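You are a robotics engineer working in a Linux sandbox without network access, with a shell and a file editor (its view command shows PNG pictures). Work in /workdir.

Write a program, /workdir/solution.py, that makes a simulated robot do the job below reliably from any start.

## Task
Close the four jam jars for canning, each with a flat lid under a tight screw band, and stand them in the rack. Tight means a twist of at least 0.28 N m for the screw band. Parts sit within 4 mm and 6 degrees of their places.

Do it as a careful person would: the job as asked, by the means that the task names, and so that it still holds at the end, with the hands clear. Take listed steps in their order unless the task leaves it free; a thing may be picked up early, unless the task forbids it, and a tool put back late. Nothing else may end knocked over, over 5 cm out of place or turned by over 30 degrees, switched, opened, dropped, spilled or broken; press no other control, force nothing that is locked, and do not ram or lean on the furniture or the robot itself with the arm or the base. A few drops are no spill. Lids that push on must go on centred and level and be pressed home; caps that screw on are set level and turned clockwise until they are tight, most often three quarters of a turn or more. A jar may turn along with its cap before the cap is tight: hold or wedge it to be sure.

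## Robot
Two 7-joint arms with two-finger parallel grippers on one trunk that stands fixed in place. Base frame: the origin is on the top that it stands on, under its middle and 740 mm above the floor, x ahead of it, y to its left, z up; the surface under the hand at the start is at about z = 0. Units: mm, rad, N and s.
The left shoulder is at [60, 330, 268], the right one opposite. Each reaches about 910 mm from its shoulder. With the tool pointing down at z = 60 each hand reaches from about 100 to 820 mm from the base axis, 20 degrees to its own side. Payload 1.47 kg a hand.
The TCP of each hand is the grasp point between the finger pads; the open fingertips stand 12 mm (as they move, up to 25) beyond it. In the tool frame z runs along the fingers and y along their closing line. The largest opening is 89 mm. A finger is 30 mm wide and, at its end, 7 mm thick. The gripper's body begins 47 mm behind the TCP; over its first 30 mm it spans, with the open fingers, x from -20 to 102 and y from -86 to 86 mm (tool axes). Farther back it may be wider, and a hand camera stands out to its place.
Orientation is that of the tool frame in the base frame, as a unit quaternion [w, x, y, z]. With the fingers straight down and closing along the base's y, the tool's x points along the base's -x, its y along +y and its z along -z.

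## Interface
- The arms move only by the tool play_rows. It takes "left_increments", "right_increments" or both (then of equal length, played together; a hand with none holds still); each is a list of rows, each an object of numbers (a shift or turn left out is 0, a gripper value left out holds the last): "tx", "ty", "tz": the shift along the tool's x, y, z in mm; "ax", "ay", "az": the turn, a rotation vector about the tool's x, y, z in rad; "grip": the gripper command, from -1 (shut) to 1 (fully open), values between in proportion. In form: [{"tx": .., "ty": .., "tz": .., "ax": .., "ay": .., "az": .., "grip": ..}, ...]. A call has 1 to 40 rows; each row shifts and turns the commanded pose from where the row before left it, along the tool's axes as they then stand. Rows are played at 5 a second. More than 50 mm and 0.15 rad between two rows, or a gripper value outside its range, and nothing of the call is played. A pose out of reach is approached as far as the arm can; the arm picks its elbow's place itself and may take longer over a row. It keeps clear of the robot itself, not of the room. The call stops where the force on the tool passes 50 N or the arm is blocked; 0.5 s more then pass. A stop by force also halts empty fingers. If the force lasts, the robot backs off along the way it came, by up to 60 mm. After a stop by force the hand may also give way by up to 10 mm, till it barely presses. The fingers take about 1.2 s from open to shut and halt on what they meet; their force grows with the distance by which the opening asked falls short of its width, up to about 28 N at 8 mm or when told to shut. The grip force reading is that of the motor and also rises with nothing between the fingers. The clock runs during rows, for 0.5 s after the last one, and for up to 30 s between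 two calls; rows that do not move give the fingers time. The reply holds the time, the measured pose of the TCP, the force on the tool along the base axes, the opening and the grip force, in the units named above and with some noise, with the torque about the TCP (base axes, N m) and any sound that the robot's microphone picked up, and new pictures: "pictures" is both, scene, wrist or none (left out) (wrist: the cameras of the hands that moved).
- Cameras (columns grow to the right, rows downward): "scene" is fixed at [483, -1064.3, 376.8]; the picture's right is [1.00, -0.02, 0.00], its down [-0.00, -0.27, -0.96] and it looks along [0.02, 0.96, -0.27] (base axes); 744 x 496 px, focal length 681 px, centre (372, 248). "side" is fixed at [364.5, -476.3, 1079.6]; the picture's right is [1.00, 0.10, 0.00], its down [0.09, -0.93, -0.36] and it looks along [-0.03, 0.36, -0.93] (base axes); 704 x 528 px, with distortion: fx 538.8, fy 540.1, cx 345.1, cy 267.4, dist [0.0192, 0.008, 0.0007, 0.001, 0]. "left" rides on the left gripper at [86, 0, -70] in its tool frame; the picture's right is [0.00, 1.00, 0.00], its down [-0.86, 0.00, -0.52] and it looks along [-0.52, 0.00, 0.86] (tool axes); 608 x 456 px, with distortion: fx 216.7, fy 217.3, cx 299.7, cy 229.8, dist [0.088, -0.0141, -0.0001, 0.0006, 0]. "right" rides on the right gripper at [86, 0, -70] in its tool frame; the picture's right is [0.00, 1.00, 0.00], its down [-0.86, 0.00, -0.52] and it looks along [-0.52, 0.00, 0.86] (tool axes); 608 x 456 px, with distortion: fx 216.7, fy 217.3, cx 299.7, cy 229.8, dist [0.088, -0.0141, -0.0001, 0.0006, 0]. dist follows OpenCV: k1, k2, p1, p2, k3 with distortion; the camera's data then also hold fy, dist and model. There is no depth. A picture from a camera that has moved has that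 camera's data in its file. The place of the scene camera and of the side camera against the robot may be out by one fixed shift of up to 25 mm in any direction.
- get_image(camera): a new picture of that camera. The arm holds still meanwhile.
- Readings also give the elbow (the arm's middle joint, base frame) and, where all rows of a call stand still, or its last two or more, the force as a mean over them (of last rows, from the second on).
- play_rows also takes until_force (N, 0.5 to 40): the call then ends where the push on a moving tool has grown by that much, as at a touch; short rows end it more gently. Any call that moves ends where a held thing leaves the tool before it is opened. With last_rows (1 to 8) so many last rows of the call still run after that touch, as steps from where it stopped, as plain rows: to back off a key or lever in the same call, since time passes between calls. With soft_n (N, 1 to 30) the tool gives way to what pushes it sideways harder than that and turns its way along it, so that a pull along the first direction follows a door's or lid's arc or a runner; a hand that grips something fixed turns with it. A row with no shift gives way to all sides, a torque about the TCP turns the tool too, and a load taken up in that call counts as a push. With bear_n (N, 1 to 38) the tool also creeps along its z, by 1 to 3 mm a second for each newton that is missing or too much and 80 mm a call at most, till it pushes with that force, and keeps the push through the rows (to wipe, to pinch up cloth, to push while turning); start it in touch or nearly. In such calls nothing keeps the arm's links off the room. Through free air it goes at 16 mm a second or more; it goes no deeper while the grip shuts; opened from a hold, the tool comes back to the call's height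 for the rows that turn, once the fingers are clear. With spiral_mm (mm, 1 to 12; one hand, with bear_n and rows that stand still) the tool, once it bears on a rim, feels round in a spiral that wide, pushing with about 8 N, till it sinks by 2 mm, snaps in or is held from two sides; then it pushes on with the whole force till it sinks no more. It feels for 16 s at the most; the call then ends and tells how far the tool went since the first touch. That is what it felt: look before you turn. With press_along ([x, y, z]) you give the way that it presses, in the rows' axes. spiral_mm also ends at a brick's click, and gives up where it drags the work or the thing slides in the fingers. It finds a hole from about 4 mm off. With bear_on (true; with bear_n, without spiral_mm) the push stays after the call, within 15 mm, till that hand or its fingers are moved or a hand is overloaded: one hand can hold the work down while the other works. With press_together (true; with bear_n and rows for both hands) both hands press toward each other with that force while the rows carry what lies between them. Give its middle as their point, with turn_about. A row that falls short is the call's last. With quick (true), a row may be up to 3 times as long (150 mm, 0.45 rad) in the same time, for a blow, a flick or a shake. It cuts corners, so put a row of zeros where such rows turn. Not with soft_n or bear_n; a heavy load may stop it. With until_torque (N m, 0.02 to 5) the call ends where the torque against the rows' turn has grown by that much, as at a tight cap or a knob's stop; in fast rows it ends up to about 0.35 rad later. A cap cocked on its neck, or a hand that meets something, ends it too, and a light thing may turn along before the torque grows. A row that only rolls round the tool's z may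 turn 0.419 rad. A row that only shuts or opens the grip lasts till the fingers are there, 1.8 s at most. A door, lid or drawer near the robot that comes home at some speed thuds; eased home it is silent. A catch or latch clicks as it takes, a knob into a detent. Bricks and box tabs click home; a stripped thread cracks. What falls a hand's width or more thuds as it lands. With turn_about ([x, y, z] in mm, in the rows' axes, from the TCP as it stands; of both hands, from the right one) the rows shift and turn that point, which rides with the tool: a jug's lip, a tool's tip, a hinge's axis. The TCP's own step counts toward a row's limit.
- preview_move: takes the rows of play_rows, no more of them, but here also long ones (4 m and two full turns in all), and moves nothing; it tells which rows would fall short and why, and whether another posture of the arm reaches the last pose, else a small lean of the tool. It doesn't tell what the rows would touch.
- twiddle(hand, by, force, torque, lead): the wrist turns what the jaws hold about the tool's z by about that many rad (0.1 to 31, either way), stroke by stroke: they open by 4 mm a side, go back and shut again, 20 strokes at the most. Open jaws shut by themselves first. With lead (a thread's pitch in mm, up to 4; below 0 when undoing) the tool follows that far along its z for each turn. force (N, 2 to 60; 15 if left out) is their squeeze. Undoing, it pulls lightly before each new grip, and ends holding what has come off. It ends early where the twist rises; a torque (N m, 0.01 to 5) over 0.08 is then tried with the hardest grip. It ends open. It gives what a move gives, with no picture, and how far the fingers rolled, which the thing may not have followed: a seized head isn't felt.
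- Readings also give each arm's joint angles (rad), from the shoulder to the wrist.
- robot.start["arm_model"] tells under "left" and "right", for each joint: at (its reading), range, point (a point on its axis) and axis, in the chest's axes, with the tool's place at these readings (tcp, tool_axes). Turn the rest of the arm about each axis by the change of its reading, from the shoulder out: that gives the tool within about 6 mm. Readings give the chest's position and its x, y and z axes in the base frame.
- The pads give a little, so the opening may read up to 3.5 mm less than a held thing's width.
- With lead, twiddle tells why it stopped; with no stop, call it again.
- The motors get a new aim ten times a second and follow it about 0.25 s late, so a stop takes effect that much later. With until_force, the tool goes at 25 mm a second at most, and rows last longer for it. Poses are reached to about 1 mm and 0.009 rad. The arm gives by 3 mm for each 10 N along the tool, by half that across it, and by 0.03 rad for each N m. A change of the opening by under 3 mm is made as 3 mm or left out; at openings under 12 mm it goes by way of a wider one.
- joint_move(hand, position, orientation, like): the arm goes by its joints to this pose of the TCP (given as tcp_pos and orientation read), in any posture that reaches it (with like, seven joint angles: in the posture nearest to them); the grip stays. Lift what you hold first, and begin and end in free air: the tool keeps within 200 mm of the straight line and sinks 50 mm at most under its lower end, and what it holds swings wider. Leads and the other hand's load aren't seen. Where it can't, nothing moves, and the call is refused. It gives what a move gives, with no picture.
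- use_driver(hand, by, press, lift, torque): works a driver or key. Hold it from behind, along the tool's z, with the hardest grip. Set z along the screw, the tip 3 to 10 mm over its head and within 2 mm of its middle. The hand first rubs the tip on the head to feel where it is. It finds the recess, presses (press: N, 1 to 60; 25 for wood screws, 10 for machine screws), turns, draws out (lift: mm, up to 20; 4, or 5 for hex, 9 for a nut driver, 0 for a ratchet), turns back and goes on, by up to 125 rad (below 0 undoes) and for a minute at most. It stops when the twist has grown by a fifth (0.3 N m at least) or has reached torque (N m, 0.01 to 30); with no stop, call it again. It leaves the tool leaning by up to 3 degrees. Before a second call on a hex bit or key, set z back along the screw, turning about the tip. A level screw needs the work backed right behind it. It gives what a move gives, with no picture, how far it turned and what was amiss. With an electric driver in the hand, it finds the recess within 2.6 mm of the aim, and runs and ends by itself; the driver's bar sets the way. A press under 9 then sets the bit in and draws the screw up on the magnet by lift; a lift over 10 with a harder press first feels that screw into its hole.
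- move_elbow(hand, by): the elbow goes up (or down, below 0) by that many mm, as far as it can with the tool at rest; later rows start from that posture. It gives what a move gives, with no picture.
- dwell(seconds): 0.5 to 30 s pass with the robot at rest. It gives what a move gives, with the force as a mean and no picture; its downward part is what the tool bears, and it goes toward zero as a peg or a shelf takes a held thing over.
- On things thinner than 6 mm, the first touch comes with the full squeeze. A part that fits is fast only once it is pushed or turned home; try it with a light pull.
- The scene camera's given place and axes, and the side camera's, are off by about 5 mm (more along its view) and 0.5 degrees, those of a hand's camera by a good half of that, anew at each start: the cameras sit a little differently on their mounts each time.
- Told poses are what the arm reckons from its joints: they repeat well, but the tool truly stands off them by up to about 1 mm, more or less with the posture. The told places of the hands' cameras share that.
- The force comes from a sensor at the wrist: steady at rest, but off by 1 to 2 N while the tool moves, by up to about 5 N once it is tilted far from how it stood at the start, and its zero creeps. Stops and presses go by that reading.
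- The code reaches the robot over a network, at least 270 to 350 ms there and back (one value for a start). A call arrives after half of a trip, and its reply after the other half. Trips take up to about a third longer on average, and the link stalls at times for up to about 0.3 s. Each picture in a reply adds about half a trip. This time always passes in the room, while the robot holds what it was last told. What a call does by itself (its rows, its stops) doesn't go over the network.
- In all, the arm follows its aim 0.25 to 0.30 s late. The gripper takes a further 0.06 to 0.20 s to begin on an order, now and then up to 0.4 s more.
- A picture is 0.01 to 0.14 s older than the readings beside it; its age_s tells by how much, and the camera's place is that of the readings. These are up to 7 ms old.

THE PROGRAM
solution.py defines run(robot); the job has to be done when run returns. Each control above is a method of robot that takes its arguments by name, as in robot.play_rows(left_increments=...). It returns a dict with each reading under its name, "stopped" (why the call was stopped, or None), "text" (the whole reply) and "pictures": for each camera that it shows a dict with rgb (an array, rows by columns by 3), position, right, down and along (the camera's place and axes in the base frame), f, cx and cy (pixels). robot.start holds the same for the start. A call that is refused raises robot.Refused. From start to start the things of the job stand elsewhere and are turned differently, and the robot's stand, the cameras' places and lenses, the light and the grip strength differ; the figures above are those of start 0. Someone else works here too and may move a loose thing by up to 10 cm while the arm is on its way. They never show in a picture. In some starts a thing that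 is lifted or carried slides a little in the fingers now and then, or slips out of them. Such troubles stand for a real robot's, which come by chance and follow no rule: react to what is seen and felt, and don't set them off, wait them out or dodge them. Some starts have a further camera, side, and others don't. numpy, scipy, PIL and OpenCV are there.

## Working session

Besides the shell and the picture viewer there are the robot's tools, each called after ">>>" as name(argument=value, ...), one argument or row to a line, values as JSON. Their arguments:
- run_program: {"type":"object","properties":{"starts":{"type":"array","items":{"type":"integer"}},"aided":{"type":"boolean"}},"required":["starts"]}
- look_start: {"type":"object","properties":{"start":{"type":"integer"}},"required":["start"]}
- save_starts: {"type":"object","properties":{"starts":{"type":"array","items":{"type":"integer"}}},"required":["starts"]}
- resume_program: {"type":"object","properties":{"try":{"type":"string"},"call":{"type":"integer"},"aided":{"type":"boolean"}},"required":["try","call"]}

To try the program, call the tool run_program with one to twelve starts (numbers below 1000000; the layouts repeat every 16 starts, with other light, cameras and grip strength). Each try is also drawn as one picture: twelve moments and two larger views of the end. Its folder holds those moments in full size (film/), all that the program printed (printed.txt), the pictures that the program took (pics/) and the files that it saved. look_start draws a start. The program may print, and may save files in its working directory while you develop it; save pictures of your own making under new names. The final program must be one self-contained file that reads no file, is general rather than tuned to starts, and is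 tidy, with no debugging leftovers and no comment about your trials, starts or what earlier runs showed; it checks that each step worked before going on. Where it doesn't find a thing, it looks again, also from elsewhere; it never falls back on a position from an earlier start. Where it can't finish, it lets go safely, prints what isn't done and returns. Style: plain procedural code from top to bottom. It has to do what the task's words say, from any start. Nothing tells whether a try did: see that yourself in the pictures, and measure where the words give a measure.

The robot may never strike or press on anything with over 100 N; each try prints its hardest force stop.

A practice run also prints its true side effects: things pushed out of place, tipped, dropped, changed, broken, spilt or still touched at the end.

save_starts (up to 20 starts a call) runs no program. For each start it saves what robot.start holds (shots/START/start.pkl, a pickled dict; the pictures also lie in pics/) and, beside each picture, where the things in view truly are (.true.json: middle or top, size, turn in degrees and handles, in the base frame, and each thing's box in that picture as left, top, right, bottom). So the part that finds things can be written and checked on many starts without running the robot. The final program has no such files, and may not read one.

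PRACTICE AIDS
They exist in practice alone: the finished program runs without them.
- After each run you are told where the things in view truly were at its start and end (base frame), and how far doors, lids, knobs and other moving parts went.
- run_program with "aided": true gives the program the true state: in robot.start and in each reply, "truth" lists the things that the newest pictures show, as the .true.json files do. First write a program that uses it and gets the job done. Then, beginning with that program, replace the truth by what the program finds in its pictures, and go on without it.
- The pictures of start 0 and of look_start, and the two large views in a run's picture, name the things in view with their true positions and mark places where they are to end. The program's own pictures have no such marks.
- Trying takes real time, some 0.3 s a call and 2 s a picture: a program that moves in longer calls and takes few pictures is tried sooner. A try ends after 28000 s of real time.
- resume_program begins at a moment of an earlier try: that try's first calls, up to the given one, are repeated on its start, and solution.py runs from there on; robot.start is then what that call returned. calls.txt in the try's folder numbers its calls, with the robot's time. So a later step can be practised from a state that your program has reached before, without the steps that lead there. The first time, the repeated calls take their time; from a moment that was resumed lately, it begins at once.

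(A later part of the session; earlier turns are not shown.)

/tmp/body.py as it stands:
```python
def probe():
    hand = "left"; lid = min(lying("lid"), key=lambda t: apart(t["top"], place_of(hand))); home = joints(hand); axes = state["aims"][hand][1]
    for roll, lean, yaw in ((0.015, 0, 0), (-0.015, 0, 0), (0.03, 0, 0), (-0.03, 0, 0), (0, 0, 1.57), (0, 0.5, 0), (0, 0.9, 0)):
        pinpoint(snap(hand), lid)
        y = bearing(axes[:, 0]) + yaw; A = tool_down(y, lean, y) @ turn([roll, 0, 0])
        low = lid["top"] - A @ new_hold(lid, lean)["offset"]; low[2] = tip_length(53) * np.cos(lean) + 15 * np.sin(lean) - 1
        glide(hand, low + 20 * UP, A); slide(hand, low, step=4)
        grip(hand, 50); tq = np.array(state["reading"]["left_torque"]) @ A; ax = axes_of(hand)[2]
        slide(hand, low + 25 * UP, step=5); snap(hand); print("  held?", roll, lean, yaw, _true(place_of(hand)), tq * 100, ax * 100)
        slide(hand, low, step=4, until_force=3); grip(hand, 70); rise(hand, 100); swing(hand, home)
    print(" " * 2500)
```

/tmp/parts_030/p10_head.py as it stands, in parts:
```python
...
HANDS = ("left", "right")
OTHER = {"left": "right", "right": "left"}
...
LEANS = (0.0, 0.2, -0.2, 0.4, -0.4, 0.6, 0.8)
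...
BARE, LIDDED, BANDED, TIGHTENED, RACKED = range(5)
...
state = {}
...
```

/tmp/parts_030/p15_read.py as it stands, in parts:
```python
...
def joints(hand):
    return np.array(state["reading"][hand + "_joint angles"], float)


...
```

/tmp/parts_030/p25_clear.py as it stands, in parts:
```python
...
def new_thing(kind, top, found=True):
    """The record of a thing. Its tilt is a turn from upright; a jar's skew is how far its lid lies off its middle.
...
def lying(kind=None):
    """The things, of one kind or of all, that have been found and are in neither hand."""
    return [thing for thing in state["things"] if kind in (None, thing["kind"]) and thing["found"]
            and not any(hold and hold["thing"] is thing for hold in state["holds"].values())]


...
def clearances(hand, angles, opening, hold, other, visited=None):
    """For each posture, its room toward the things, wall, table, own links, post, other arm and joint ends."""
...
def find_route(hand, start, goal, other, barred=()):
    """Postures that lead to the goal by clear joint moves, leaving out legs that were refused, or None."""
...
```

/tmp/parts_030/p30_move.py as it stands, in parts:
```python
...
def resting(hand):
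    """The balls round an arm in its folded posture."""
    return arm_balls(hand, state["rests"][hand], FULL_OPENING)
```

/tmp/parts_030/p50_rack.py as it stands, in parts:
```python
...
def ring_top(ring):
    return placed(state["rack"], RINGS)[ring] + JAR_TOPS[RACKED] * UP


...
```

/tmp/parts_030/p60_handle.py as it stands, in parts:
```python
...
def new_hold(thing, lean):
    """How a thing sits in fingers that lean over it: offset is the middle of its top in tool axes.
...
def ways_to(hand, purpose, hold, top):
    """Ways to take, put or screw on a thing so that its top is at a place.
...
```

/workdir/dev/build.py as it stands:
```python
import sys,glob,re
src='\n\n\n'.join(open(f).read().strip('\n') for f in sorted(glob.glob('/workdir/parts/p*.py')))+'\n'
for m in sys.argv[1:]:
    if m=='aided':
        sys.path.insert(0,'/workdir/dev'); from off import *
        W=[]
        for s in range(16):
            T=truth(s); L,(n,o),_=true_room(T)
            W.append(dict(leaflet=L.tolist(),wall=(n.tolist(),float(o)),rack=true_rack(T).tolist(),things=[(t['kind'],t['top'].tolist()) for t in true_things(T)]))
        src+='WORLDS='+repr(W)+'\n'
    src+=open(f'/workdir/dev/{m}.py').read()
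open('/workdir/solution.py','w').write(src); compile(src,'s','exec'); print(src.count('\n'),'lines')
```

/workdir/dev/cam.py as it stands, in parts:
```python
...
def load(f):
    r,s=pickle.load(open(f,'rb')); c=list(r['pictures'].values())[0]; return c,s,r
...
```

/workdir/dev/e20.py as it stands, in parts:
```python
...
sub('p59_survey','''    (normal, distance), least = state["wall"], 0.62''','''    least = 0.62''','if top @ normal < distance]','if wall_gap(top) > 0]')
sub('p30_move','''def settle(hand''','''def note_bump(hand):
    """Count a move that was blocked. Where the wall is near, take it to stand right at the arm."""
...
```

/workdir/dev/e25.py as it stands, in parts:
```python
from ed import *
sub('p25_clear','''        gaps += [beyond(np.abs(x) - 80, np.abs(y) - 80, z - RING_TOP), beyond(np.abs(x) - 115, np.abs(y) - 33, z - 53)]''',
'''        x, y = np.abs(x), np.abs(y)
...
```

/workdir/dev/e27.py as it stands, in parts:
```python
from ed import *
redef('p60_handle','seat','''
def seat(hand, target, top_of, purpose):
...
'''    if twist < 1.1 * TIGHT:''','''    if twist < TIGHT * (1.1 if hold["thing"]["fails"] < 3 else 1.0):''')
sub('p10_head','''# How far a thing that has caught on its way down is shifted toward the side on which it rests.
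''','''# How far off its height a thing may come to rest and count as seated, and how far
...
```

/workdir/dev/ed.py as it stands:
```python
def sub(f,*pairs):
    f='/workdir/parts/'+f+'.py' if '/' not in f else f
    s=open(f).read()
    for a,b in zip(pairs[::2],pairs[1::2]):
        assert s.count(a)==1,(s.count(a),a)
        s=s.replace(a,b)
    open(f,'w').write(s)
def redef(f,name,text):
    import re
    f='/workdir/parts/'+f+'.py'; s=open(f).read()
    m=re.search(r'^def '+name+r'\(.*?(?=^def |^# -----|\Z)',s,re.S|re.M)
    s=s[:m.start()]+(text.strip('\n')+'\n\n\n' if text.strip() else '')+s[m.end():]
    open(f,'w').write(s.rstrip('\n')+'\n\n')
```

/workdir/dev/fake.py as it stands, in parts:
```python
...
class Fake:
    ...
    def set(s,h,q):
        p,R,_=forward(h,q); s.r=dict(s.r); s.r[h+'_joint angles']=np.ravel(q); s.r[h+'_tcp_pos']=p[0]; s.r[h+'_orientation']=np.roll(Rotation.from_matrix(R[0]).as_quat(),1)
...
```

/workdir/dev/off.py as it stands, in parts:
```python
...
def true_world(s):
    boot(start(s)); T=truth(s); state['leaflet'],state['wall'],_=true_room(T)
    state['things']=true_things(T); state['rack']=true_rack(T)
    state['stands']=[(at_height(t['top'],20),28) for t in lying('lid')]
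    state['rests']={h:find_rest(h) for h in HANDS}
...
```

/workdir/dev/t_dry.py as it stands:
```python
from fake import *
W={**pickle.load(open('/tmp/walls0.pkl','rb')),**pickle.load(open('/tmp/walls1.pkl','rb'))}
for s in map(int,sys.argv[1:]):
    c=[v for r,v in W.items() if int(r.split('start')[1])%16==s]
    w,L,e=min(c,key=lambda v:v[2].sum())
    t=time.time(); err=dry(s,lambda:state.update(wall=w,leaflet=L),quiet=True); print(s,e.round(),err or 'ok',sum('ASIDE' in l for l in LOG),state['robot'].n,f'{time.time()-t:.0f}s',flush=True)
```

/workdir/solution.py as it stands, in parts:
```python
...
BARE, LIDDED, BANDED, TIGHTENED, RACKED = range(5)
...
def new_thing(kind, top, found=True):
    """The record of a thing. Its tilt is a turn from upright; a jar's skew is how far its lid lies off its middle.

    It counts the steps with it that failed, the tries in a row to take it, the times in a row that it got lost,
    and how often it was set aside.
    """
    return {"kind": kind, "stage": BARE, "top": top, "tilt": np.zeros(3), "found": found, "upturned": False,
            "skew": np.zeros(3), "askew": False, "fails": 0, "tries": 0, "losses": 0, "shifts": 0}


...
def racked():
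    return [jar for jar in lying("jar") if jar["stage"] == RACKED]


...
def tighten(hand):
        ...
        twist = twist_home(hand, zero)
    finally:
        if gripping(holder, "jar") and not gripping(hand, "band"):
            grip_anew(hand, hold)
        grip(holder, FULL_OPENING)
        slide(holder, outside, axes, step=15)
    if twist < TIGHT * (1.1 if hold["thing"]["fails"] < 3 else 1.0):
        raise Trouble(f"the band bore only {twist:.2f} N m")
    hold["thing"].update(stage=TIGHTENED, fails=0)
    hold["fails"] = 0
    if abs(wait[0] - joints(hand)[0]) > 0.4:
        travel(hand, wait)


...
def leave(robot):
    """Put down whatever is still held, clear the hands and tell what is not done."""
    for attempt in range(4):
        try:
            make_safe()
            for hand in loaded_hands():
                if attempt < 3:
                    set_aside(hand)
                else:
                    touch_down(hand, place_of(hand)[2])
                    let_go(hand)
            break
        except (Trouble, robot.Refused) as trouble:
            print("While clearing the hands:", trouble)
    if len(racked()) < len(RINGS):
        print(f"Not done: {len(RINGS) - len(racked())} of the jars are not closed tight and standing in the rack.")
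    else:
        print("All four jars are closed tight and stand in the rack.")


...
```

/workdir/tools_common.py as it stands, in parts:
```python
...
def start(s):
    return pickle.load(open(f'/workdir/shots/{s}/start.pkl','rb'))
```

```bash
cd /workdir/dev; export OMP_NUM_THREADS=1; grep -l CRASH ../runs/01[3-9]*/printed.txt ../runs/0[23]*/printed.txt | while read f; do echo $f $(grep -E "^[A-Za-z.]*(Error|Exception)" $f | tail -1); done; cat > e28.py <<'E'
from ed import *
sub('p70_job','''hold["thing"].update(stage=TIGHTENED, fails=0)''','''hold["thing"].update(stage=TIGHTENED, twist=twist, fails=0)''')
sub('p25_clear','''"skew": np.zeros(3), "askew": False, "fails"''','''"skew": np.zeros(3), "askew": False, "twist": 0.0, "fails"''')
sub('p90_run','''        print("All four jars are closed tight and stand in the rack.")''','''        twists = ", ".join(f"{jar['twist']:.2f}" for jar in racked())
        print(f"All four jars are closed and stand in the rack. Their bands bore {twists} N m.")''',
'''        except (Trouble, robot.Refused) as trouble:
            print("While''','''        except (Trouble, robot.Refused, ValueError) as trouble:
            print("While''','''        except (Trouble, robot.Refused) as trouble:
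            print("A step''','''        except (Trouble, robot.Refused, ValueError) as trouble:
            print("A step''')
E
python e28.py; python build.py; cd ..; python - <<'E'
import ast,re,collections
s=open('solution.py').read(); t=ast.parse(s)
uses=collections.Counter(n.id for n in ast.walk(t) if isinstance(n,ast.Name) and isinstance(n.ctx,ast.Load))
for n in t.body:
    names=[n.name] if isinstance(n,(ast.FunctionDef,ast.ClassDef)) else [x.id for tt in n.targets for x in ast.walk(tt) if isinstance(x,ast.Name)] if isinstance(n,ast.Assign) else [(a.asname or a.name) for a in n.names] if isinstance(n,(ast.Import,ast.ImportFrom)) else []
    for k in names:
        if not uses[k]: print('unused',k)
import builtins
glob={k for n in t.body for k in ([n.name] if isinstance(n,(ast.FunctionDef,ast.ClassDef)) else [x.id for tt in n.targets for x in ast.walk(tt) if isinstance(x,ast.Name)] if isinstance(n,ast.Assign) else [(a.asname or a.name) for a in n.names] if isinstance(n,(ast.Import,ast.ImportFrom)) else [])}
for f in t.body:
    if isinstance(f,ast.FunctionDef):
        st={n.id for n in ast.walk(f) if isinstance(n,ast.Name) and isinstance(n.ctx,ast.Store)}|{a.arg for a in ast.walk(f) if isinstance(a,ast.arg)}|{n.name for n in ast.walk(f) if isinstance(n,(ast.FunctionDef,ast.ExceptHandler)) and n.name and n is not f}
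        ld={n.id for n in ast.walk(f) if isinstance(n,ast.Name) and isinstance(n.ctx,ast.Load)}
        if st-ld-{'_'}: print(f.name,'unused local',st-ld-{'_'})
        if ld-st-glob-set(dir(builtins)): print(f.name,'UNDEF',ld-st-glob-set(dir(builtins)))
        if st&glob: print(f.name,'shadows',st&glob)
print(max(map(len,s.split('\n'))), len(re.findall(r'\n\n\n\n',s)), [l for l in s.split('\n') if l!=l.rstrip()])
print([l for l in s.split('\n') if re.search(r'(?i)\b(trial|debug|truth|pickle|open\(|earlier|todo)\b',l)])
E
```

```text
../runs/013_start67/printed.txt RuntimeError: time cap
../runs/015_start0/printed.txt RuntimeError: test over
../runs/015_start6/printed.txt RuntimeError: test over
../runs/021_start15/printed.txt RuntimeError: test over
../runs/021_start4/printed.txt RuntimeError: test over
../runs/021_start6/printed.txt RuntimeError: test over
../runs/027_start1/printed.txt RuntimeError: time cap
../runs/028_start165/printed.txt RuntimeError: time cap
2057 lines
unused run
tool_down shadows {'toward'}
elbow_up shadows {'rise', 'rest'}
rows_along shadows {'swing'}
free_spots shadows {'spot'}
standing_place shadows {'spot'}
lying_place shadows {'spot'}
126 0 []
[]
```

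```bash
cd /workdir/dev; export OMP_NUM_THREADS=1; cat > e29.py <<'E'
from ed import *
import re
def rename(f,func,a,b):
    p='/workdir/parts/'+f+'.py'; s=open(p).read()
    m=re.search(r'^def '+func+r'\(.*?(?=^def |^# -----|\Z)',s,re.S|re.M)
    out=[l if l.strip().startswith('"""') else re.sub(r'\b'+a+r'\b',b,l) for l in m.group(0).split('\n')]
    open(p,'w').write(s[:m.start()]+'\n'.join(out)+s[m.end():])
rename('p10_head','tool_down','toward','side')
rename('p20_kin','elbow_up','rise','lift'); rename('p20_kin','elbow_up','rest','left')
rename('p30_move','rows_along','swing','arc')
for f in ('free_spots','standing_place','lying_place'): rename('p60_handle',f,'spot','place')
sub('p20_kin','left = forward','miss = forward','np.arctan2(left[:, 1, 0] - left[:, 0, 1], left[:, 0, 0] + left[:, 1, 1])','np.arctan2(miss[:, 1, 0] - miss[:, 0, 1], miss[:, 0, 0] + miss[:, 1, 1])')
E
python e29.py; python build.py; diff -r /tmp/parts_030 ../parts | grep '^>' | cut -c1-150; (python t_dry.py 3 > /tmp/a.txt 2>&1 & python t_dry.py 7 > /tmp/b.txt 2>&1; wait); cat /tmp/a.txt /tmp/b.txt; python t_f4.py 2>&1 | cut -c1-200; rm -rf /tmp/parts_031; cp -r ../parts /tmp/parts_031; cp ../solution.py /tmp/solution_031.py; tail -22 ../solution.py
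```

```text
2057 lines
> def tool_down(yaw, lean=0.0, side=0.0):
>     return turn(lean * np.cross(heading(side), UP)) @ np.stack([x, np.cross(x, UP), -UP], 1)
>     lift = np.arccos(np.clip((a * a + c * c - b * b) / (2 * a * c), -1, 1))
>     angles[:, 1] = np.arctan2(radius, height) - lift - np.arctan2(upper[0], upper[2])
>     miss = forward(hand, angles)[1].transpose(0, 2, 1) @ axes
>     angles[:, 6] = MIRROR[hand] * np.arctan2(miss[:, 1, 0] - miss[:, 0, 1], miss[:, 0, 0] + miss[:, 1, 1])
>             "skew": np.zeros(3), "askew": False, "twist": 0.0, "fails": 0, "tries": 0, "losses": 0, "shifts": 0}
>     arc = pivot - turn(spin / count) @ pivot
>     steps = [(*((axes @ turn(spin * k / count)).T @ shift / count + arc), *(spin / count)) for k in range(count)]
>         if gaps[k] > 45 and len(chosen) < 24 and all(apart(spots[k], place) > 55 for place in chosen):
>     for rank, place in enumerate(free_spots()):
>         top = at_height(place, levels(thing)[-1])
>     for place, tilt in itertools.product(free_spots(), np.pi / 2 * heading(np.arange(8) * np.pi / 4)):
>         jar = dict(hold["thing"], tilt=tilt, top=at_height(place, RADIUS["jar"]) + jam_to_top(hold["thing"], tilt))
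>     hold["thing"].update(stage=TIGHTENED, twist=twist, fails=0)
>         except (Trouble, robot.Refused, ValueError) as trouble:
>         twists = ", ".join(f"{jar['twist']:.2f}" for jar in racked())
>         print(f"All four jars are closed and stand in the rack. Their bands bore {twists} N m.")
>         except (Trouble, robot.Refused, ValueError) as trouble:
3 [-34. -27. -25.] ok 2 129 22s
7 [-20. -20. -24.] ok 2 113 24s
025_start150 L:jar(274,-17)@-1.8 >ASIDE L:jar(390,179)@-0.8 >ASIDE 
027_start14 L:jar(388,13) >rack
    L:jar(292,70)@1.8 >ASIDE R:jar(315,-178)@-0.8 >ASIDE 
Traceback (most recent call last):
  File "/workdir/dev/t_f4.py", line 12, in <module>
    jar=[j for j in lying('jar') if j['tilt'].any()][0]; LOG.clear(); err=''
        ~~~~~~~~~~~~~~~~~~~~~~~~~~~~~~~~~~~~~~~~~~~~^^^
IndexError: list index out of range
        print(f"All four jars are closed and stand in the rack. Their bands bore {twists} N m.")


def run(robot):
    state.clear()
    state.update(robot=robot, reading=robot.start, arms={hand: read_arm(robot.start, hand) for hand in HANDS},
                 post=string_balls(POST_CAPSULES), holds=dict.fromkeys(HANDS), mounts={}, rests={}, stands=[],
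                 things=[new_thing(kind, np.zeros(3), False) for kind in RADIUS for _ in RINGS], footprints=[],
                 leaflet=None, wall=np.zeros((0, 4)), rack=None, rack_found=False, searches=0, bumps=0, steps=0,
                 jar=None, busy=None)
    state["aims"] = {hand: (place_of(hand), axes_of(hand)) for hand in HANDS}
    for _ in range(PATIENCE):
        try:
            work()
            break
        except (Trouble, robot.Refused, ValueError) as trouble:
            print("A step went wrong:", trouble)
            if state["busy"]:
                state["busy"]["fails"] += 1
        if state["bumps"] >= BUMPS or state["steps"] >= STEPS:
            break
    leave(robot)
```

>>> run_program(
  starts=[192,193,194,195,196,197,198,199],
)

```text
start 192: the program ran to its end; ended at 1003 s after 485 calls; force stops 0; side effects: none; picture: runs/031_start192/film.png
truly, at the start (base frame, mm): canning rack middle [431.0, -119.0, 27.0], turned 115.0 degrees; strawberry jam jar middle [252.0, 3.0, 38.0], turned 153.0 degrees; flat lid middle [182.0, 98.0, 22.0], turned -45.0 degrees; strawberry jam jar middle [619.0, -222.0, 38.0], turned 120.0 degrees; flat lid middle [592.0, -313.0, 22.0], turned -45.0 degrees; strawberry jam jar middle [308.0, 97.0, 38.0], turned 130.0 degrees; flat lid middle [115.0, 30.0, 22.0], turned -45.0 degrees; strawberry jam jar middle [283.0, -345.0, 38.0], turned -98.0 degrees; flat lid middle [525.0, -381.0, 22.0], turned -45.0 degrees; screw band middle [72.0, 197.0, 7.0], turned 164.0 degrees; screw band middle [815.0, -259.0, 7.0], turned -96.0 degrees; screw band middle [186.0, -224.0, 7.0], turned -51.0 degrees; screw band middle [595.0, -415.0, 7.0], turned 139.0 degrees; leaflet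 middle [643.0, 9.0, 133.0], turned -48.0 degrees
truly, at the end (base frame, mm): canning rack middle [431.0, -119.0, 27.0], turned 115.0 degrees; strawberry jam jar middle [371.0, -97.0, 46.0], turned -41.0 degrees; flat lid middle [454.0, -59.0, 84.0], turned 177.0 degrees; strawberry jam jar middle [409.0, -178.0, 46.0], turned 11.0 degrees; flat lid middle [410.0, -179.0, 84.0], turned -174.0 degrees; strawberry jam jar middle [454.0, -59.0, 46.0], turned 8.0 degrees; flat lid middle [371.0, -97.0, 84.0], turned 112.0 degrees; strawberry jam jar middle [492.0, -140.0, 46.0], turned 140.0 degrees; flat lid middle [492.0, -140.0, 84.0], turned -104.0 degrees; screw band middle [454.0, -59.0, 81.0], turned -78.0 degrees; screw band middle [409.0, -178.0, 81.0], turned 35.0 degrees; screw band middle [371.0, -97.0, 81.0], turned 37.0 degrees; screw band middle [492.0, -140.0, 81.0], turned -175.0 degrees; leaflet middle [643.0, 9.0, 133.0], turned -48.0 degrees
All four jars are closed and stand in the rack. Their bands bore 0.53, 0.55, 0.42, 0.53 N m.

start 193: the program ran to its end; ended at 1009 s after 508 calls; force stops 0; side effects: none; picture: runs/031_start193/film.png
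truly, at the start (base frame, mm): canning rack middle [398.0, 79.0, 27.0], turned -179.0 degrees; strawberry jam jar middle [226.0, -135.0, 38.0], turned 156.0 degrees; flat lid middle [110.0, 48.0, 22.0], turned 0.0 degrees; strawberry jam jar middle [611.0, 171.0, 38.0], turned -77.0 degrees; flat lid middle [690.0, 48.0, 22.0], turned 0.0 degrees; strawberry jam jar middle [354.0, -151.0, 38.0], turned 11.0 degrees; flat lid middle [110.0, -48.0, 22.0], turned 0.0 degrees; strawberry jam jar middle [590.0, -85.0, 38.0], turned 78.0 degrees; flat lid middle [690.0, -48.0, 22.0], turned 0.0 degrees; screw band middle [-2.0, 206.0, 7.0], turned -167.0 degrees; screw band middle [839.0, 34.0, 7.0], turned 169.0 degrees; screw band middle [221.0, -19.0, 7.0], turned 56.0 degrees; screw band middle [800.0, -108.0, 7.0], turned -1.0 degrees; leaflet middle [418.0, 340.0, 133.0], turned 2.0 degrees
truly, at the end (base frame, mm): canning rack middle [398.0, 79.0, 27.0], turned -179.0 degrees; strawberry jam jar middle [444.0, 36.0, 46.0], turned 93.0 degrees; flat lid middle [352.0, 124.0, 84.0], turned -118.0 degrees; strawberry jam jar middle [443.0, 124.0, 46.0], turned -142.0 degrees; flat lid middle [443.0, 124.0, 84.0], turned -16.0 degrees; strawberry jam jar middle [352.0, 124.0, 46.0], turned -79.0 degrees; flat lid middle [444.0, 36.0, 84.0], turned -66.0 degrees; strawberry jam jar middle [353.0, 33.0, 46.0], turned 177.0 degrees; flat lid middle [353.0, 33.0, 84.0], turned 68.0 degrees; screw band middle [353.0, 33.0, 81.0], turned -5.0 degrees; screw band middle [444.0, 36.0, 81.0], turned 158.0 degrees; screw band middle [443.0, 124.0, 81.0], turned 128.0 degrees; screw band middle [352.0, 124.0, 81.0], turned 68.0 degrees; leaflet middle [418.0, 340.0,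 133.0], turned 2.0 degrees
A step went wrong: the fingers missed the band
A step went wrong: the left hand fell short
All four jars are closed and stand in the rack. Their bands bore 0.51, 0.45, 0.41, 0.41 N m.

start 194: the program ran to its end; ended at 995 s after 492 calls; force stops 0; side effects: none; picture: runs/031_start194/film.png
truly, at the start (base frame, mm): canning rack middle [356.0, 42.0, 27.0], turned 131.0 degrees; strawberry jam jar middle [750.0, 346.0, 38.0], turned -159.0 degrees; flat lid middle [592.0, 313.0, 22.0], turned -135.0 degrees; strawberry jam jar middle [285.0, 284.0, 38.0], turned 55.0 degrees; flat lid middle [182.0, -98.0, 22.0], turned -135.0 degrees; strawberry jam jar middle [447.0, 329.0, 38.0], turned 33.0 degrees; flat lid middle [525.0, 381.0, 22.0], turned -135.0 degrees; strawberry jam jar middle [167.0, 222.0, 38.0], turned -122.0 degrees; flat lid middle [115.0, -30.0, 22.0], turned -135.0 degrees; screw band middle [401.0, 200.0, 7.0], turned -58.0 degrees; screw band middle [240.0, -176.0, 7.0], turned -144.0 degrees; screw band middle [627.0, 494.0, 7.0], turned 34.0 degrees; screw band middle [1.0, -213.0, 7.0], turned -173.0 degrees; leaflet middle [639.0, -46.0, 133.0], turned -129.0 degrees
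truly, at the end (base frame, mm): canning rack middle [356.0, 42.0, 27.0], turned 131.0 degrees; strawberry jam jar middle [293.0, 46.0, 46.0], turned 110.0 degrees; flat lid middle [292.0, 46.0, 84.0], turned 81.0 degrees; strawberry jam jar middle [352.0, -22.0, 46.0], turned -89.0 degrees; flat lid middle [362.0, 106.0, 84.0], turned -167.0 degrees; strawberry jam jar middle [420.0, 37.0, 46.0], turned 11.0 degrees; flat lid middle [420.0, 37.0, 84.0], turned -165.0 degrees; strawberry jam jar middle [361.0, 106.0, 46.0], turned 42.0 degrees; flat lid middle [351.0, -22.0, 84.0], turned 178.0 degrees; screw band middle [293.0, 46.0, 81.0], turned -74.0 degrees; screw band middle [361.0, 106.0, 81.0], turned -83.0 degrees; screw band middle [420.0, 37.0, 81.0], turned 117.0 degrees; screw band middle [352.0, -22.0, 81.0], turned 122.0 degrees; leaflet middle [639.0, -46.0, 133.0], turned -129.0 degrees
All four jars are closed and stand in the rack. Their bands bore 0.51, 0.48, 0.60, 0.44 N m.

start 195: the program ran to its end; ended at 975 s after 510 calls; force stops 0; side effects: none; picture: runs/031_start195/film.png
truly, at the start (base frame, mm): canning rack middle [380.0, -202.0, 27.0], turned 47.0 degrees; strawberry jam jar middle [217.0, 112.0, 38.0], turned 47.0 degrees; flat lid middle [182.0, 27.0, 22.0], turned -45.0 degrees; strawberry jam jar middle [301.0, -372.0, 38.0], turned 166.0 degrees; flat lid middle [592.0, -383.0, 22.0], turned -45.0 degrees; strawberry jam jar middle [-57.0, -145.0, 38.0], turned -137.0 degrees; flat lid middle [115.0, -41.0, 22.0], turned -45.0 degrees; strawberry jam jar middle [483.0, -346.0, 38.0], turned 15.0 degrees; flat lid middle [525.0, -451.0, 22.0], turned -45.0 degrees; screw band middle [71.0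, 176.0, 7.0], turned -52.0 degrees; screw band middle [464.0, -521.0, 7.0], turned 45.0 degrees; screw band middle [141.0, -219.0, 7.0], turned -74.0 degrees; screw band middle [613.0, -527.0, 7.0], turned 174.0 degrees; leaflet middle [524.0, 41.0, 133.0], turned -48.0 degrees
truly, at the end (base frame, mm): canning rack middle [380.0, -202.0, 27.0], turned 47.0 degrees; strawberry jam jar middle [383.0, -267.0, 46.0], turned 137.0 degrees; flat lid middle [383.0, -267.0, 84.0], turned 17.0 degrees; strawberry jam jar middle [444.0, -201.0, 46.0], turned 58.0 degrees; flat lid middle [378.0, -139.0, 84.0], turned -135.0 degrees; strawberry jam jar middle [378.0, -140.0, 46.0], turned 104.0 degrees; flat lid middle [317.0, -205.0, 84.0], turned 178.0 degrees; strawberry jam jar middle [317.0, -206.0, 46.0], turned -101.0 degrees; flat lid middle [444.0, -202.0, 84.0], turned -172.0 degrees; screw band middle [317.0, -206.0, 81.0], turned 54.0 degrees; screw band middle [383.0, -267.0, 81.0], turned -75.0 degrees; screw band middle [378.0, -140.0, 81.0], turned -23.0 degrees; screw band middle [444.0, -201.0, 81.0], turned -164.0 degrees; leaflet middle [524.0, 41.0, 133.0], turned -48.0 degrees
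A step went wrong: the fingers missed the band
All four jars are closed and stand in the rack. Their bands bore 0.46, 0.65, 0.51, 0.60 N m.

start 196: the program ran to its end; ended at 938 s after 475 calls; force stops 0; side effects: none; picture: runs/031_start196/film.png
truly, at the start (base frame, mm): canning rack middle [387.0, 2.0, 27.0], turned 70.0 degrees; strawberry jam jar middle [210.0, 68.0, 38.0], turned 113.0 degrees; flat lid middle [110.0, 48.0, 22.0], turned 0.0 degrees; strawberry jam jar middle [574.0, 42.0, 38.0], turned 17.0 degrees; flat lid middle [690.0, 48.0, 22.0], turned 0.0 degrees; strawberry jam jar middle [94.0, -192.0, 38.0], turned -96.0 degrees; flat lid middle [110.0, -48.0, 22.0], turned 0.0 degrees; strawberry jam jar middle [605.0, -89.0, 38.0], turned -88.0 degrees; flat lid middle [690.0, -48.0, 22.0], turned 0.0 degrees; screw band middle [17.0, -96.0, 7.0], turned -99.0 degrees; screw band middle [763.0, 179.0, 7.0], turned 174.0 degrees; screw band middle [246.0, -204.0, 7.0], turned 133.0 degrees; screw band middle [807.0, -62.0, 7.0], turned -2.0 degrees; leaflet middle [441.0, 308.0, 133.0], turned -13.0 degrees
truly, at the end (base frame, mm): canning rack middle [387.0, 2.0, 27.0], turned 70.0 degrees; strawberry jam jar middle [415.0, -57.0, 46.0], turned -40.0 degrees; flat lid middle [444.0, 29.0, 84.0], turned 174.0 degrees; strawberry jam jar middle [360.0, 58.0, 46.0], turned -116.0 degrees; flat lid middle [361.0, 58.0, 84.0], turned -124.0 degrees; strawberry jam jar middle [444.0, 29.0, 46.0], turned 71.0 degrees; flat lid middle [414.0, -57.0, 84.0], turned 105.0 degrees; strawberry jam jar middle [329.0, -26.0, 46.0], turned 133.0 degrees; flat lid middle [330.0, -26.0, 84.0], turned -169.0 degrees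; screw band middle [360.0, 58.0, 81.0], turned -9.0 degrees; screw band middle [415.0, -57.0, 81.0], turned 57.0 degrees; screw band middle [444.0, 29.0, 81.0], turned 111.0 degrees; screw band middle [329.0, -26.0, 81.0], turned 26.0 degrees; leaflet middle [441.0, 308.0, 133.0], turned -13.0 degrees
All four jars are closed and stand in the rack. Their bands bore 0.53, 0.49, 0.53, 0.55 N m.

start 197: the program ran to its end; ended at 975 s after 485 calls; force stops 0; side effects: none; picture: runs/031_start197/film.png
truly, at the start (base frame, mm): canning rack middle [298.0, -126.0, 27.0], turned -37.0 degrees; strawberry jam jar middle [274.0, 163.0, 38.0], turned 56.0 degrees; flat lid middle [182.0, 98.0, 22.0], turned -45.0 degrees; strawberry jam jar middle [447.0, -54.0, 38.0], turned -122.0 degrees; flat lid middle [592.0, -313.0, 22.0], turned -45.0 degrees; strawberry jam jar middle [80.0, 121.0, 38.0], turned -156.0 degrees; flat lid middle [115.0, 30.0, 22.0], turned -45.0 degrees; strawberry jam jar middle [484.0, -216.0, 38.0], turned 88.0 degrees; flat lid middle [525.0, -381.0, 22.0], turned -45.0 degrees; screw band middle [360.0, 26.0, 7.0], turned 26.0 degrees; screw band middle [708.0, -342.0, 7.0], turned 7.0 degrees; screw band middle [249.0, 326.0, 7.0], turned 135.0 degrees; screw band middle [607.0, -499.0, 7.0], turned 171.0 degrees; leaflet middle [553.0, 131.0, 133.0], turned -52.0 degrees
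truly, at the end (base frame, mm): canning rack middle [298.0, -126.0, 27.0], turned -37.0 degrees; strawberry jam jar middle [360.0, -117.0, 46.0], turned -95.0 degrees; flat lid middle [308.0, -188.0, 84.0], turned -156.0 degrees; strawberry jam jar middle [235.0, -135.0, 46.0], turned -171.0 degrees; flat lid middle [236.0, -134.0, 84.0], turned -35.0 degrees; strawberry jam jar middle [307.0, -189.0, 46.0], turned -29.0 degrees; flat lid middle [289.0, -64.0, 84.0], turned 148.0 degrees; strawberry jam jar middle [289.0, -63.0, 46.0], turned -41.0 degrees; flat lid middle [361.0, -118.0, 84.0], turned -165.0 degrees; screw band middle [307.0, -189.0, 81.0], turned 18.0 degrees; screw band middle [360.0, -117.0, 81.0], turned 47.0 degrees; screw band middle [289.0, -63.0, 81.0], turned 19.0 degrees; screw band middle [235.0, -135.0, 81.0], turned -65.0 degrees; leaflet middle [553.0, 131.0, 133.0], turned -52.0 degrees
All four jars are closed and stand in the rack. Their bands bore 0.58, 0.52, 0.59, 0.60 N m.

start 198: the program ran to its end; ended at 1268 s after 627 calls; force stops 0; side effects: none; picture: runs/031_start198/film.png
truly, at the start (base frame, mm): canning rack middle [287.0, 59.0, 27.0], turned 154.0 degrees; strawberry jam jar middle [688.0, 380.0, 38.0], turned -164.0 degrees; flat lid middle [522.0, 242.0, 22.0], turned -135.0 degrees; strawberry jam jar middle [196.0, -115.0, 38.0], turned -2.0 degrees; flat lid middle [112.0, -168.0, 22.0], turned -135.0 degrees; strawberry jam jar middle [372.0, 257.0, 38.0], turned -102.0 degrees; flat lid middle [454.0, 310.0, 22.0], turned -135.0 degrees; strawberry jam jar middle [-95.0, -195.0, 38.0], turned -146.0 degrees; flat lid middle [44.0, -100.0, 22.0], turned -135.0 degrees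; screw band middle [595.0, 144.0, 7.0], turned -54.0 degrees; screw band middle [236.0, -306.0, 7.0], turned 157.0 degrees; screw band middle [484.0, 407.0, 7.0], turned 69.0 degrees; screw band middle [145.0, -229.0, 7.0], turned -4.0 degrees; leaflet middle [548.0, -164.0, 133.0], turned -137.0 degrees
truly, at the end (base frame, mm): canning rack middle [287.0, 59.0, 27.0], turned 154.0 degrees; strawberry jam jar middle [266.0, 119.0, 46.0], turned 21.0 degrees; flat lid middle [348.0, 79.0, 84.0], turned -20.0 degrees; strawberry jam jar middle [226.0, 37.0, 46.0], turned 17.0 degrees; flat lid middle [225.0, 38.0, 84.0], turned -106.0 degrees; strawberry jam jar middle [307.0, -1.0, 46.0], turned 54.0 degrees; flat lid middle [266.0, 119.0, 84.0], turned 58.0 degrees; strawberry jam jar middle [348.0, 79.0, 46.0], turned 44.0 degrees; flat lid middle [307.0, -1.0, 84.0], turned -163.0 degrees; screw band middle [348.0, 79.0, 81.0], turned -169.0 degrees; screw band middle [307.0, -1.0, 81.0], turned 61.0 degrees; screw band middle [266.0, 119.0, 81.0], turned -32.0 degrees; screw band middle [226.0, 37.0, 81.0], turned 56.0 degrees; leaflet middle [548.0, -164.0, 133.0], turned -137.0 degrees
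All four jars are closed and stand in the rack. Their bands bore 0.43, 0.65, 0.57, 0.43 N m.

start 199: the program ran to its end; ended at 1871 s after 925 calls; force stops 0; side effects: none; picture: runs/031_start199/film.png
truly, at the start (base frame, mm): canning rack middle [353.0, -150.0, 27.0], turned -34.0 degrees; strawberry jam jar middle [236.0, 136.0, 38.0], turned 122.0 degrees; flat lid middle [182.0, 27.0, 22.0], turned -45.0 degrees; strawberry jam jar middle [572.0, -272.0, 38.0], turned -25.0 degrees; flat lid middle [592.0, -383.0, 22.0], turned -45.0 degrees; strawberry jam jar middle [279.0, -339.0, 38.0], turned 25.0 degrees; flat lid middle [115.0, -41.0, 22.0], turned -45.0 degrees; strawberry jam jar middle [449.0, -362.0, 38.0], turned 173.0 degrees; flat lid middle [525.0, -451.0, 22.0], turned -45.0 degrees; screw band middle [95.0, 180.0, 7.0], turned 36.0 degrees; screw band middle [674.0, -422.0, 7.0], turned 104.0 degrees; screw band middle [147.0, -247.0, 7.0], turned -151.0 degrees; screw band middle [678.0, -562.0, 7.0], turned -150.0 degrees; leaflet middle [667.0, -54.0, 133.0], turned -46.0 degrees
truly, at the end (base frame, mm): canning rack middle [353.0, -150.0, 27.0], turned -34.0 degrees; strawberry jam jar middle [346.0, 92.0, 38.0], turned 47.0 degrees; flat lid middle [290.0, -161.0, 84.0], turned 100.0 degrees; strawberry jam jar middle [290.0, -162.0, 46.0], turned 144.0 degrees; flat lid middle [416.0, -137.0, 84.0], turned -20.0 degrees; strawberry jam jar middle [416.0, -137.0, 46.0], turned -7.0 degrees; flat lid middle [346.0, 90.0, 76.0], turned -69.0 degrees; strawberry jam jar middle [365.0, -213.0, 46.0], turned 42.0 degrees; flat lid middle [365.0, -213.0, 84.0], turned 165.0 degrees; screw band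 middle [20.0, 226.0, 7.0], turned 36.0 degrees; screw band middle [365.0, -213.0, 81.0], turned 103.0 degrees; screw band middle [290.0, -162.0, 81.0], turned -106.0 degrees; screw band middle [416.0, -137.0, 81.0], turned -27.0 degrees
A step went wrong: the fingers missed the band
A step went wrong: the left arm was stopped on its way
A step went wrong: the left hand cannot get at the place
A step went wrong: the left hand cannot get at the place
A step went wrong: the left hand cannot get at the place
A step went wrong: the left hand cannot get at the place
A step went wrong: the left hand cannot get at the place
A step went wrong: the left hand cannot get at the place
A step went wrong: the left hand cannot get at the place
A step went wrong: the left hand cannot get at the place
A step went wrong: the left hand cannot get at the place
A step went wrong: the left hand cannot get at the place
A step went wrong: the left hand cannot get at the place
A step went wrong: the left hand cannot get at the place
A step went wrong: the jar slipped in the right hand
A step went wrong: the left hand cannot get at the place
A step went wrong: the left hand cannot get at the place
A step went wrong: the left hand cannot get at the place
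A step went wrong: the left hand cannot get at the place
A step went wrong: the left hand cannot get at the place
A step went wrong: the left hand cannot get at the place
A step went wrong: the left hand cannot get at the place
A step went wrong: the left hand cannot get at the place
A step went wrong: the left hand cannot get at the place
Not done: 1 of the jars are not closed tight and standing in the rack.
```

```bash
cd /workdir; ls runs/031_start199 runs/031_start199/pics | head -20; head -5 runs/031_start199/calls.txt | cut -c1-300; grep -n -iE "stop|block|refus" runs/031_start199/calls.txt | grep -viE "torque|push" | cut -c1-220 | head -30
```

```text
runs/031_start199:
calls.txt
film
film.png
pics
printed.txt
solution.py

runs/031_start199/pics:
000_left.json
000_left.png
000_right.json
000_right.png
000_scene.json
000_scene.png
000_side.json
000_side.png
008_left.json
008_left.png
011_left.json
1 1.2 s dwell
2 2.5 s move_elbow
3 4.3 s play_rows
4 5.8 s move_elbow
5 7.0 s play_rows
```

View /workdir/runs/031_start199/film.png

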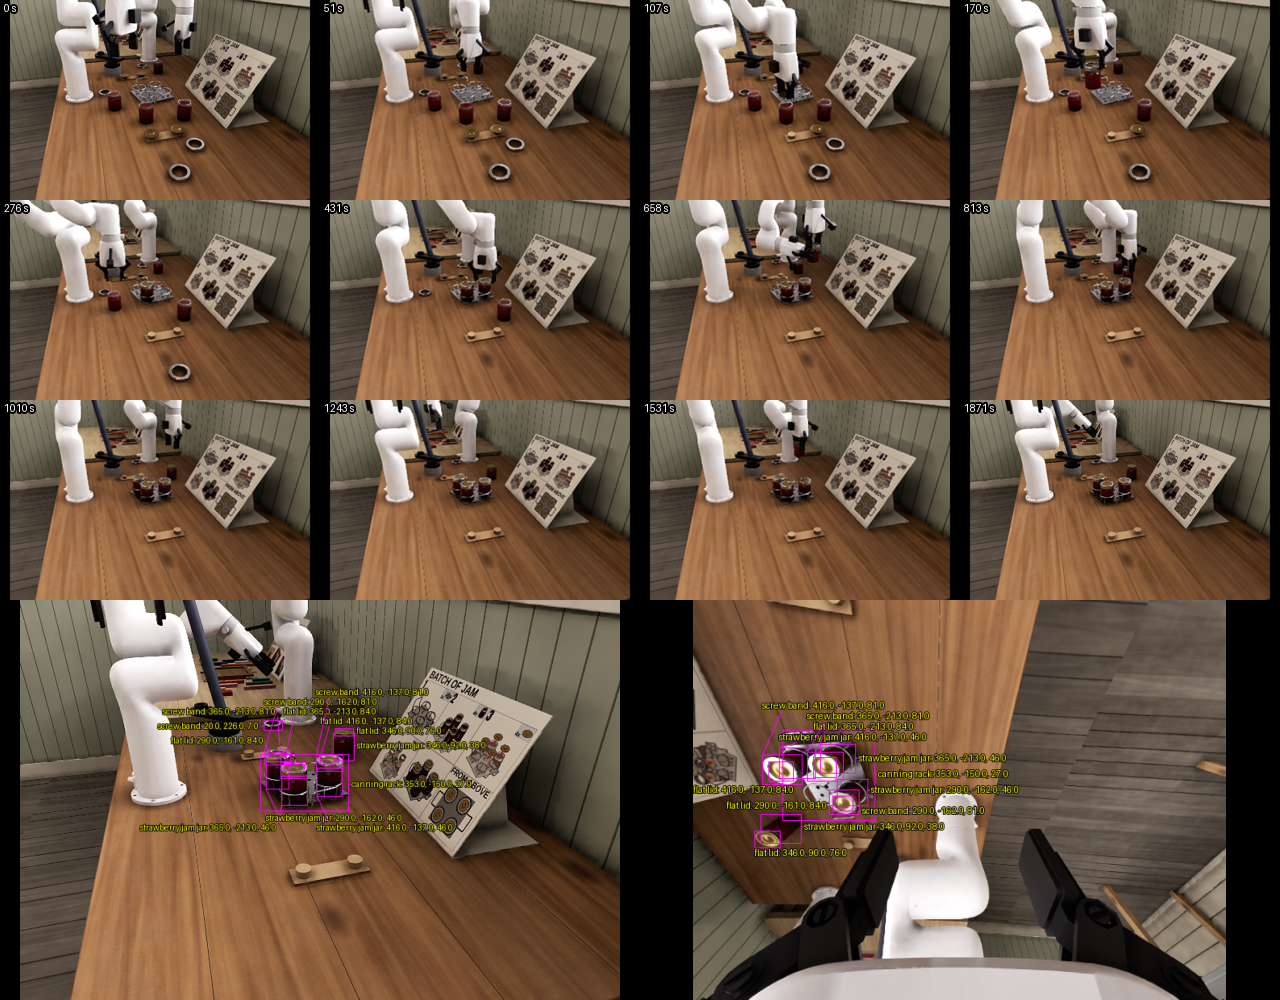

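```bash
cd /workdir/dev; export OMP_NUM_THREADS=1; cat mkprobe.py; awk '$2>880 && $2<1330 {printf "%s:%s:%s ", $1,$2,substr($4,1,4)}' ../runs/031_start199/calls.txt | fold -w 200; echo; cat > t_b1.py <<'E'
from fake import *
W={**pickle.load(open('/tmp/walls0.pkl','rb')),**pickle.load(open('/tmp/walls1.pkl','rb'))}
s=7
c=[v for r,v in W.items() if int(r.split('start')[1])%16==s]; w,L,e=min(c,key=lambda v:v[2].sum())
true_world(s); state.update(wall=w,leaflet=L); print(w)
F=Fake(start(s)); state.update(robot=F,aims={},jar=None,busy=None,footprints=np.array([t['top'] for t in lying()]))
for h in HANDS: F.set(h,state['rests'][h])
state['reading']=F.r
band=new_thing('band',np.array([20,226,14.5]))
state['things']=[dict(new_thing('jar',ring_top(j)),stage=RACKED,ring=j) for j in range(3)]+[band,dict(new_thing('jar',np.array([236,136,78.3])),stage=LIDDED)]
if __name__=='__main__':
  for h in HANDS:
    for lean in LEANS+(-0.6,-0.8,1.0):
        w=ways_to(h,'take',new_hold(band,lean),band['top'])
        print(h,lean,len(w),[(round(x['room']),round(x['cost'])) for x in w[:3]], w and w[0]['postures'][0], w and clearances(h,w[0]['postures'],76,None,resting(OTHER[h]),band['top']).min(0).round(), w and find_route(h,joints(h),w[0]['postures'][0],resting(OTHER[h])) is not None)
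E
python t_b1.py
```

```text
"""usage: mkprobe.py RUN PIC body.py : solution.py = parts + log + state of that logged picture + body (def probe())"""
import sys,pickle,base64,subprocess,zlib
run,pic,body=sys.argv[1:]
subprocess.run(['python','/workdir/dev/build.py','log'])
s=pickle.load(open(f'/workdir/runs/{run}/start.pkl','rb')); D=pickle.load(open(f'/workdir/runs/{run}/{pic}.pkl','rb'))
blob=base64.b64encode(zlib.compress(pickle.dumps(({k:s[k] for k in('arm_model','chest position')},D['state'])))).decode()
open('/workdir/solution.py','a').write(f'''
def run(robot):
    import base64, zlib
    s, st = pickle.loads(zlib.decompress(base64.b64decode("{blob}")))
    DEV["keys"] = set(robot.start)
    state.update(robot=robot, reading=robot.start, arms={{h: read_arm(s, h) for h in HANDS}}, post=string_balls(POST_CAPSULES), rack_found=True, searches=0, jar=None, busy=None, footprints=[t["top"] for t in st["things"]])
    state.update(st)
    state["aims"] = {{h: (place_of(h), axes_of(h)) for h in HANDS}}
    state["rests"] = {{h: find_rest(h) for h in HANDS}}
    try: probe()
    except Exception: print(traceback.format_exc())
'''+open(body).read())
447:881.5:dwel 448:883.9:play 449:889.1:join 450:890.8:join 451:893.9:join 452:894.2:prev 453:894.5:get_ 454:896.3:dwel 455:901.7:play 456:904.4:play 457:906.6:play 458:909.1:play 459:911.0:join 460:9
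12.3:join 461:912.6:prev 462:913.0:get_ 463:915.4:play 464:921.8:play 465:924.8:play 466:926.3:play 467:928.4:play 468:930.9:join 469:931.2:prev 470:931.6:get_ 471:933.3:dwel 472:938.7:play 473:941.4:
play 474:943.6:play 475:946.1:play 476:948.0:join 477:948.3:prev 478:948.6:get_ 479:950.9:play 480:957.5:play 481:960.4:play 482:961.9:play 483:964.0:play 484:968.6:join 485:970.0:join 486:973.1:join 
487:974.9:join 488:976.5:join 489:978.2:join 490:979.8:join 491:981.8:join 492:982.1:prev 493:983.4:dwel 494:985.8:play 495:988.6:join 496:989.0:prev 497:990.4:dwel 498:992.7:play 499:995.9:join 500:9
97.7:join 501:999.5:join 502:1001.2:join 503:1003.0:join 504:1004.8:join 505:1006.4:join 506:1009.8:join 507:1010.1:prev 508:1010.5:get_ 509:1012.2:dwel 510:1018.4:play 511:1021.1:play 512:1023.3:play
 513:1025.9:play 514:1027.8:join 515:1028.1:prev 516:1028.5:get_ 517:1030.9:play 518:1037.3:play 519:1039.8:play 520:1041.7:play 521:1043.8:play 522:1048.5:join 523:1049.9:join 524:1053.0:join 525:105
4.8:join 526:1056.5:join 527:1058.3:join 528:1060.6:join 529:1062.1:join 530:1064.3:join 531:1064.7:prev 532:1066.0:dwel 533:1068.3:play 534:1071.8:join 535:1073.6:join 536:1076.2:join 537:1077.6:join
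 538:1079.0:join 539:1080.5:join 540:1082.0:join 541:1084.5:join 542:1086.2:join 543:1088.6:join 544:1092.0:join 545:1092.4:prev 546:1092.7:get_ 547:1094.4:dwel 548:1100.6:play 549:1103.3:play 550:110
5.6:play 551:1108.1:play 552:1109.9:join 553:1110.3:prev 554:1110.6:get_ 555:1112.9:play 556:1119.4:play 557:1121.9:play 558:1123.4:play 559:1125.5:play 560:1129.0:join 561:1130.4:join 562:1132.9:join
 563:1134.4:join 564:1136.7:join 565:1138.1:join 566:1139.6:join 567:1142.0:join 568:1144.0:join 569:1146.2:join 570:1148.1:join 571:1148.5:prev 572:1149.8:dwel 573:1152.1:play 574:1155.1:join 575:115
5.5:prev 576:1156.9:dwel 577:1159.3:play 578:1164.3:join 579:1166.0:join 580:1167.9:join 581:1169.3:join 582:1170.7:join 583:1172.7:join 584:1174.7:join 585:1176.2:join 586:1178.8:join 587:1179.2:prev
 588:1179.5:get_ 589:1181.2:dwel 590:1186.6:play 591:1189.3:play 592:1191.6:play 593:1194.0:play 594:1195.8:join 595:1196.2:prev 596:1196.6:get_ 597:1198.9:play 598:1205.4:play 599:1208.0:play 600:120
9.7:play 601:1211.8:play 602:1215.3:join 603:1216.8:join 604:1219.2:join 605:1221.5:join 606:1223.2:join 607:1224.9:join 608:1226.7:join 609:1228.5:join 610:1230.3:join 611:1230.7:prev 612:1232.0:dwel
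 613:1234.3:play 614:1236.6:join 615:1237.0:prev 616:1238.3:dwel 617:1240.6:play 618:1243.4:join 619:1245.3:join 620:1246.9:join 621:1248.5:join 622:1250.2:join 623:1252.1:join 624:1253.9:join 625:125
5.3:join 626:1258.8:join 627:1259.2:prev 628:1259.5:get_ 629:1261.2:dwel 630:1267.4:play 631:1270.1:play 632:1272.3:play 633:1274.8:play 634:1276.6:join 635:1277.0:prev 636:1277.3:get_ 637:1279.7:play
 638:1286.2:play 639:1288.7:play 640:1290.2:play 641:1292.3:play 642:1296.0:join 643:1297.5:join 644:1301.0:join 645:1302.9:join 646:1304.4:join 647:1305.9:join 648:1307.4:join 649:1309.1:join 650:131
1.6:join 651:1314.2:join 652:1315.9:join 653:1316.3:prev 654:1317.7:dwel 655:1320.8:play 656:1323.2:join 657:1323.5:prev 658:1324.9:dwel 659:1327.2:play 
[[  0.71   0.7    0.   563.64]
 [  0.71   0.7    0.   563.64]
 [  0.7    0.71   0.   559.98]]
left 0.0 0 [] [] [] []
left 0.2 0 [] [] [] []
left -0.2 0 [] [] [] []
left 0.4 0 [] [] [] []
left -0.4 4 [(1, 84), (0, 99), (2, 101)] [ 1.43 -1.    0.52  2.96  0.32  1.52 -0.37] [120.  81.  39.  10.  51. 257.   1.] True
left 0.6 8 [(3, 69), (3, 70), (3, 71)] [ 1.95 -0.72  0.41  2.91  0.01  1.46  2.67] [163.  88.  37.   3.  87. 289.  16.] True
left 0.8 1 [(7, 93)] [ 2.38  0.26  0.04  2.48  2.94 -1.19 -0.09] [163. 228.  33.   7.  13. 205.  11.] True
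left -0.6 34 [(11, 42), (11, 43), (10, 43)] [ 2.06 -0.6   0.01  2.86 -0.06  1.48 -0.09] [136.  95.  19.  25.  31. 234.  24.] True
left -0.8 0 [] [] [] []
left 1.0 4 [(8, 96), (0, 102), (0, 117)] [ 2.4   0.45  0.04  2.39  2.93 -1.3  -0.05] [165. 227.  15.   8.  14. 206.  12.] True
right 0.0 0 [] [] [] []
right 0.2 0 [] [] [] []
right -0.2 0 [] [] [] []
right 0.4 0 [] [] [] []
right -0.4 0 [] [] [] []
right 0.6 0 [] [] [] []
right 0.8 0 [] [] [] []
right -0.6 0 [] [] [] []
right -0.8 0 [] [] [] []
right 1.0 0 [] [] [] []
```

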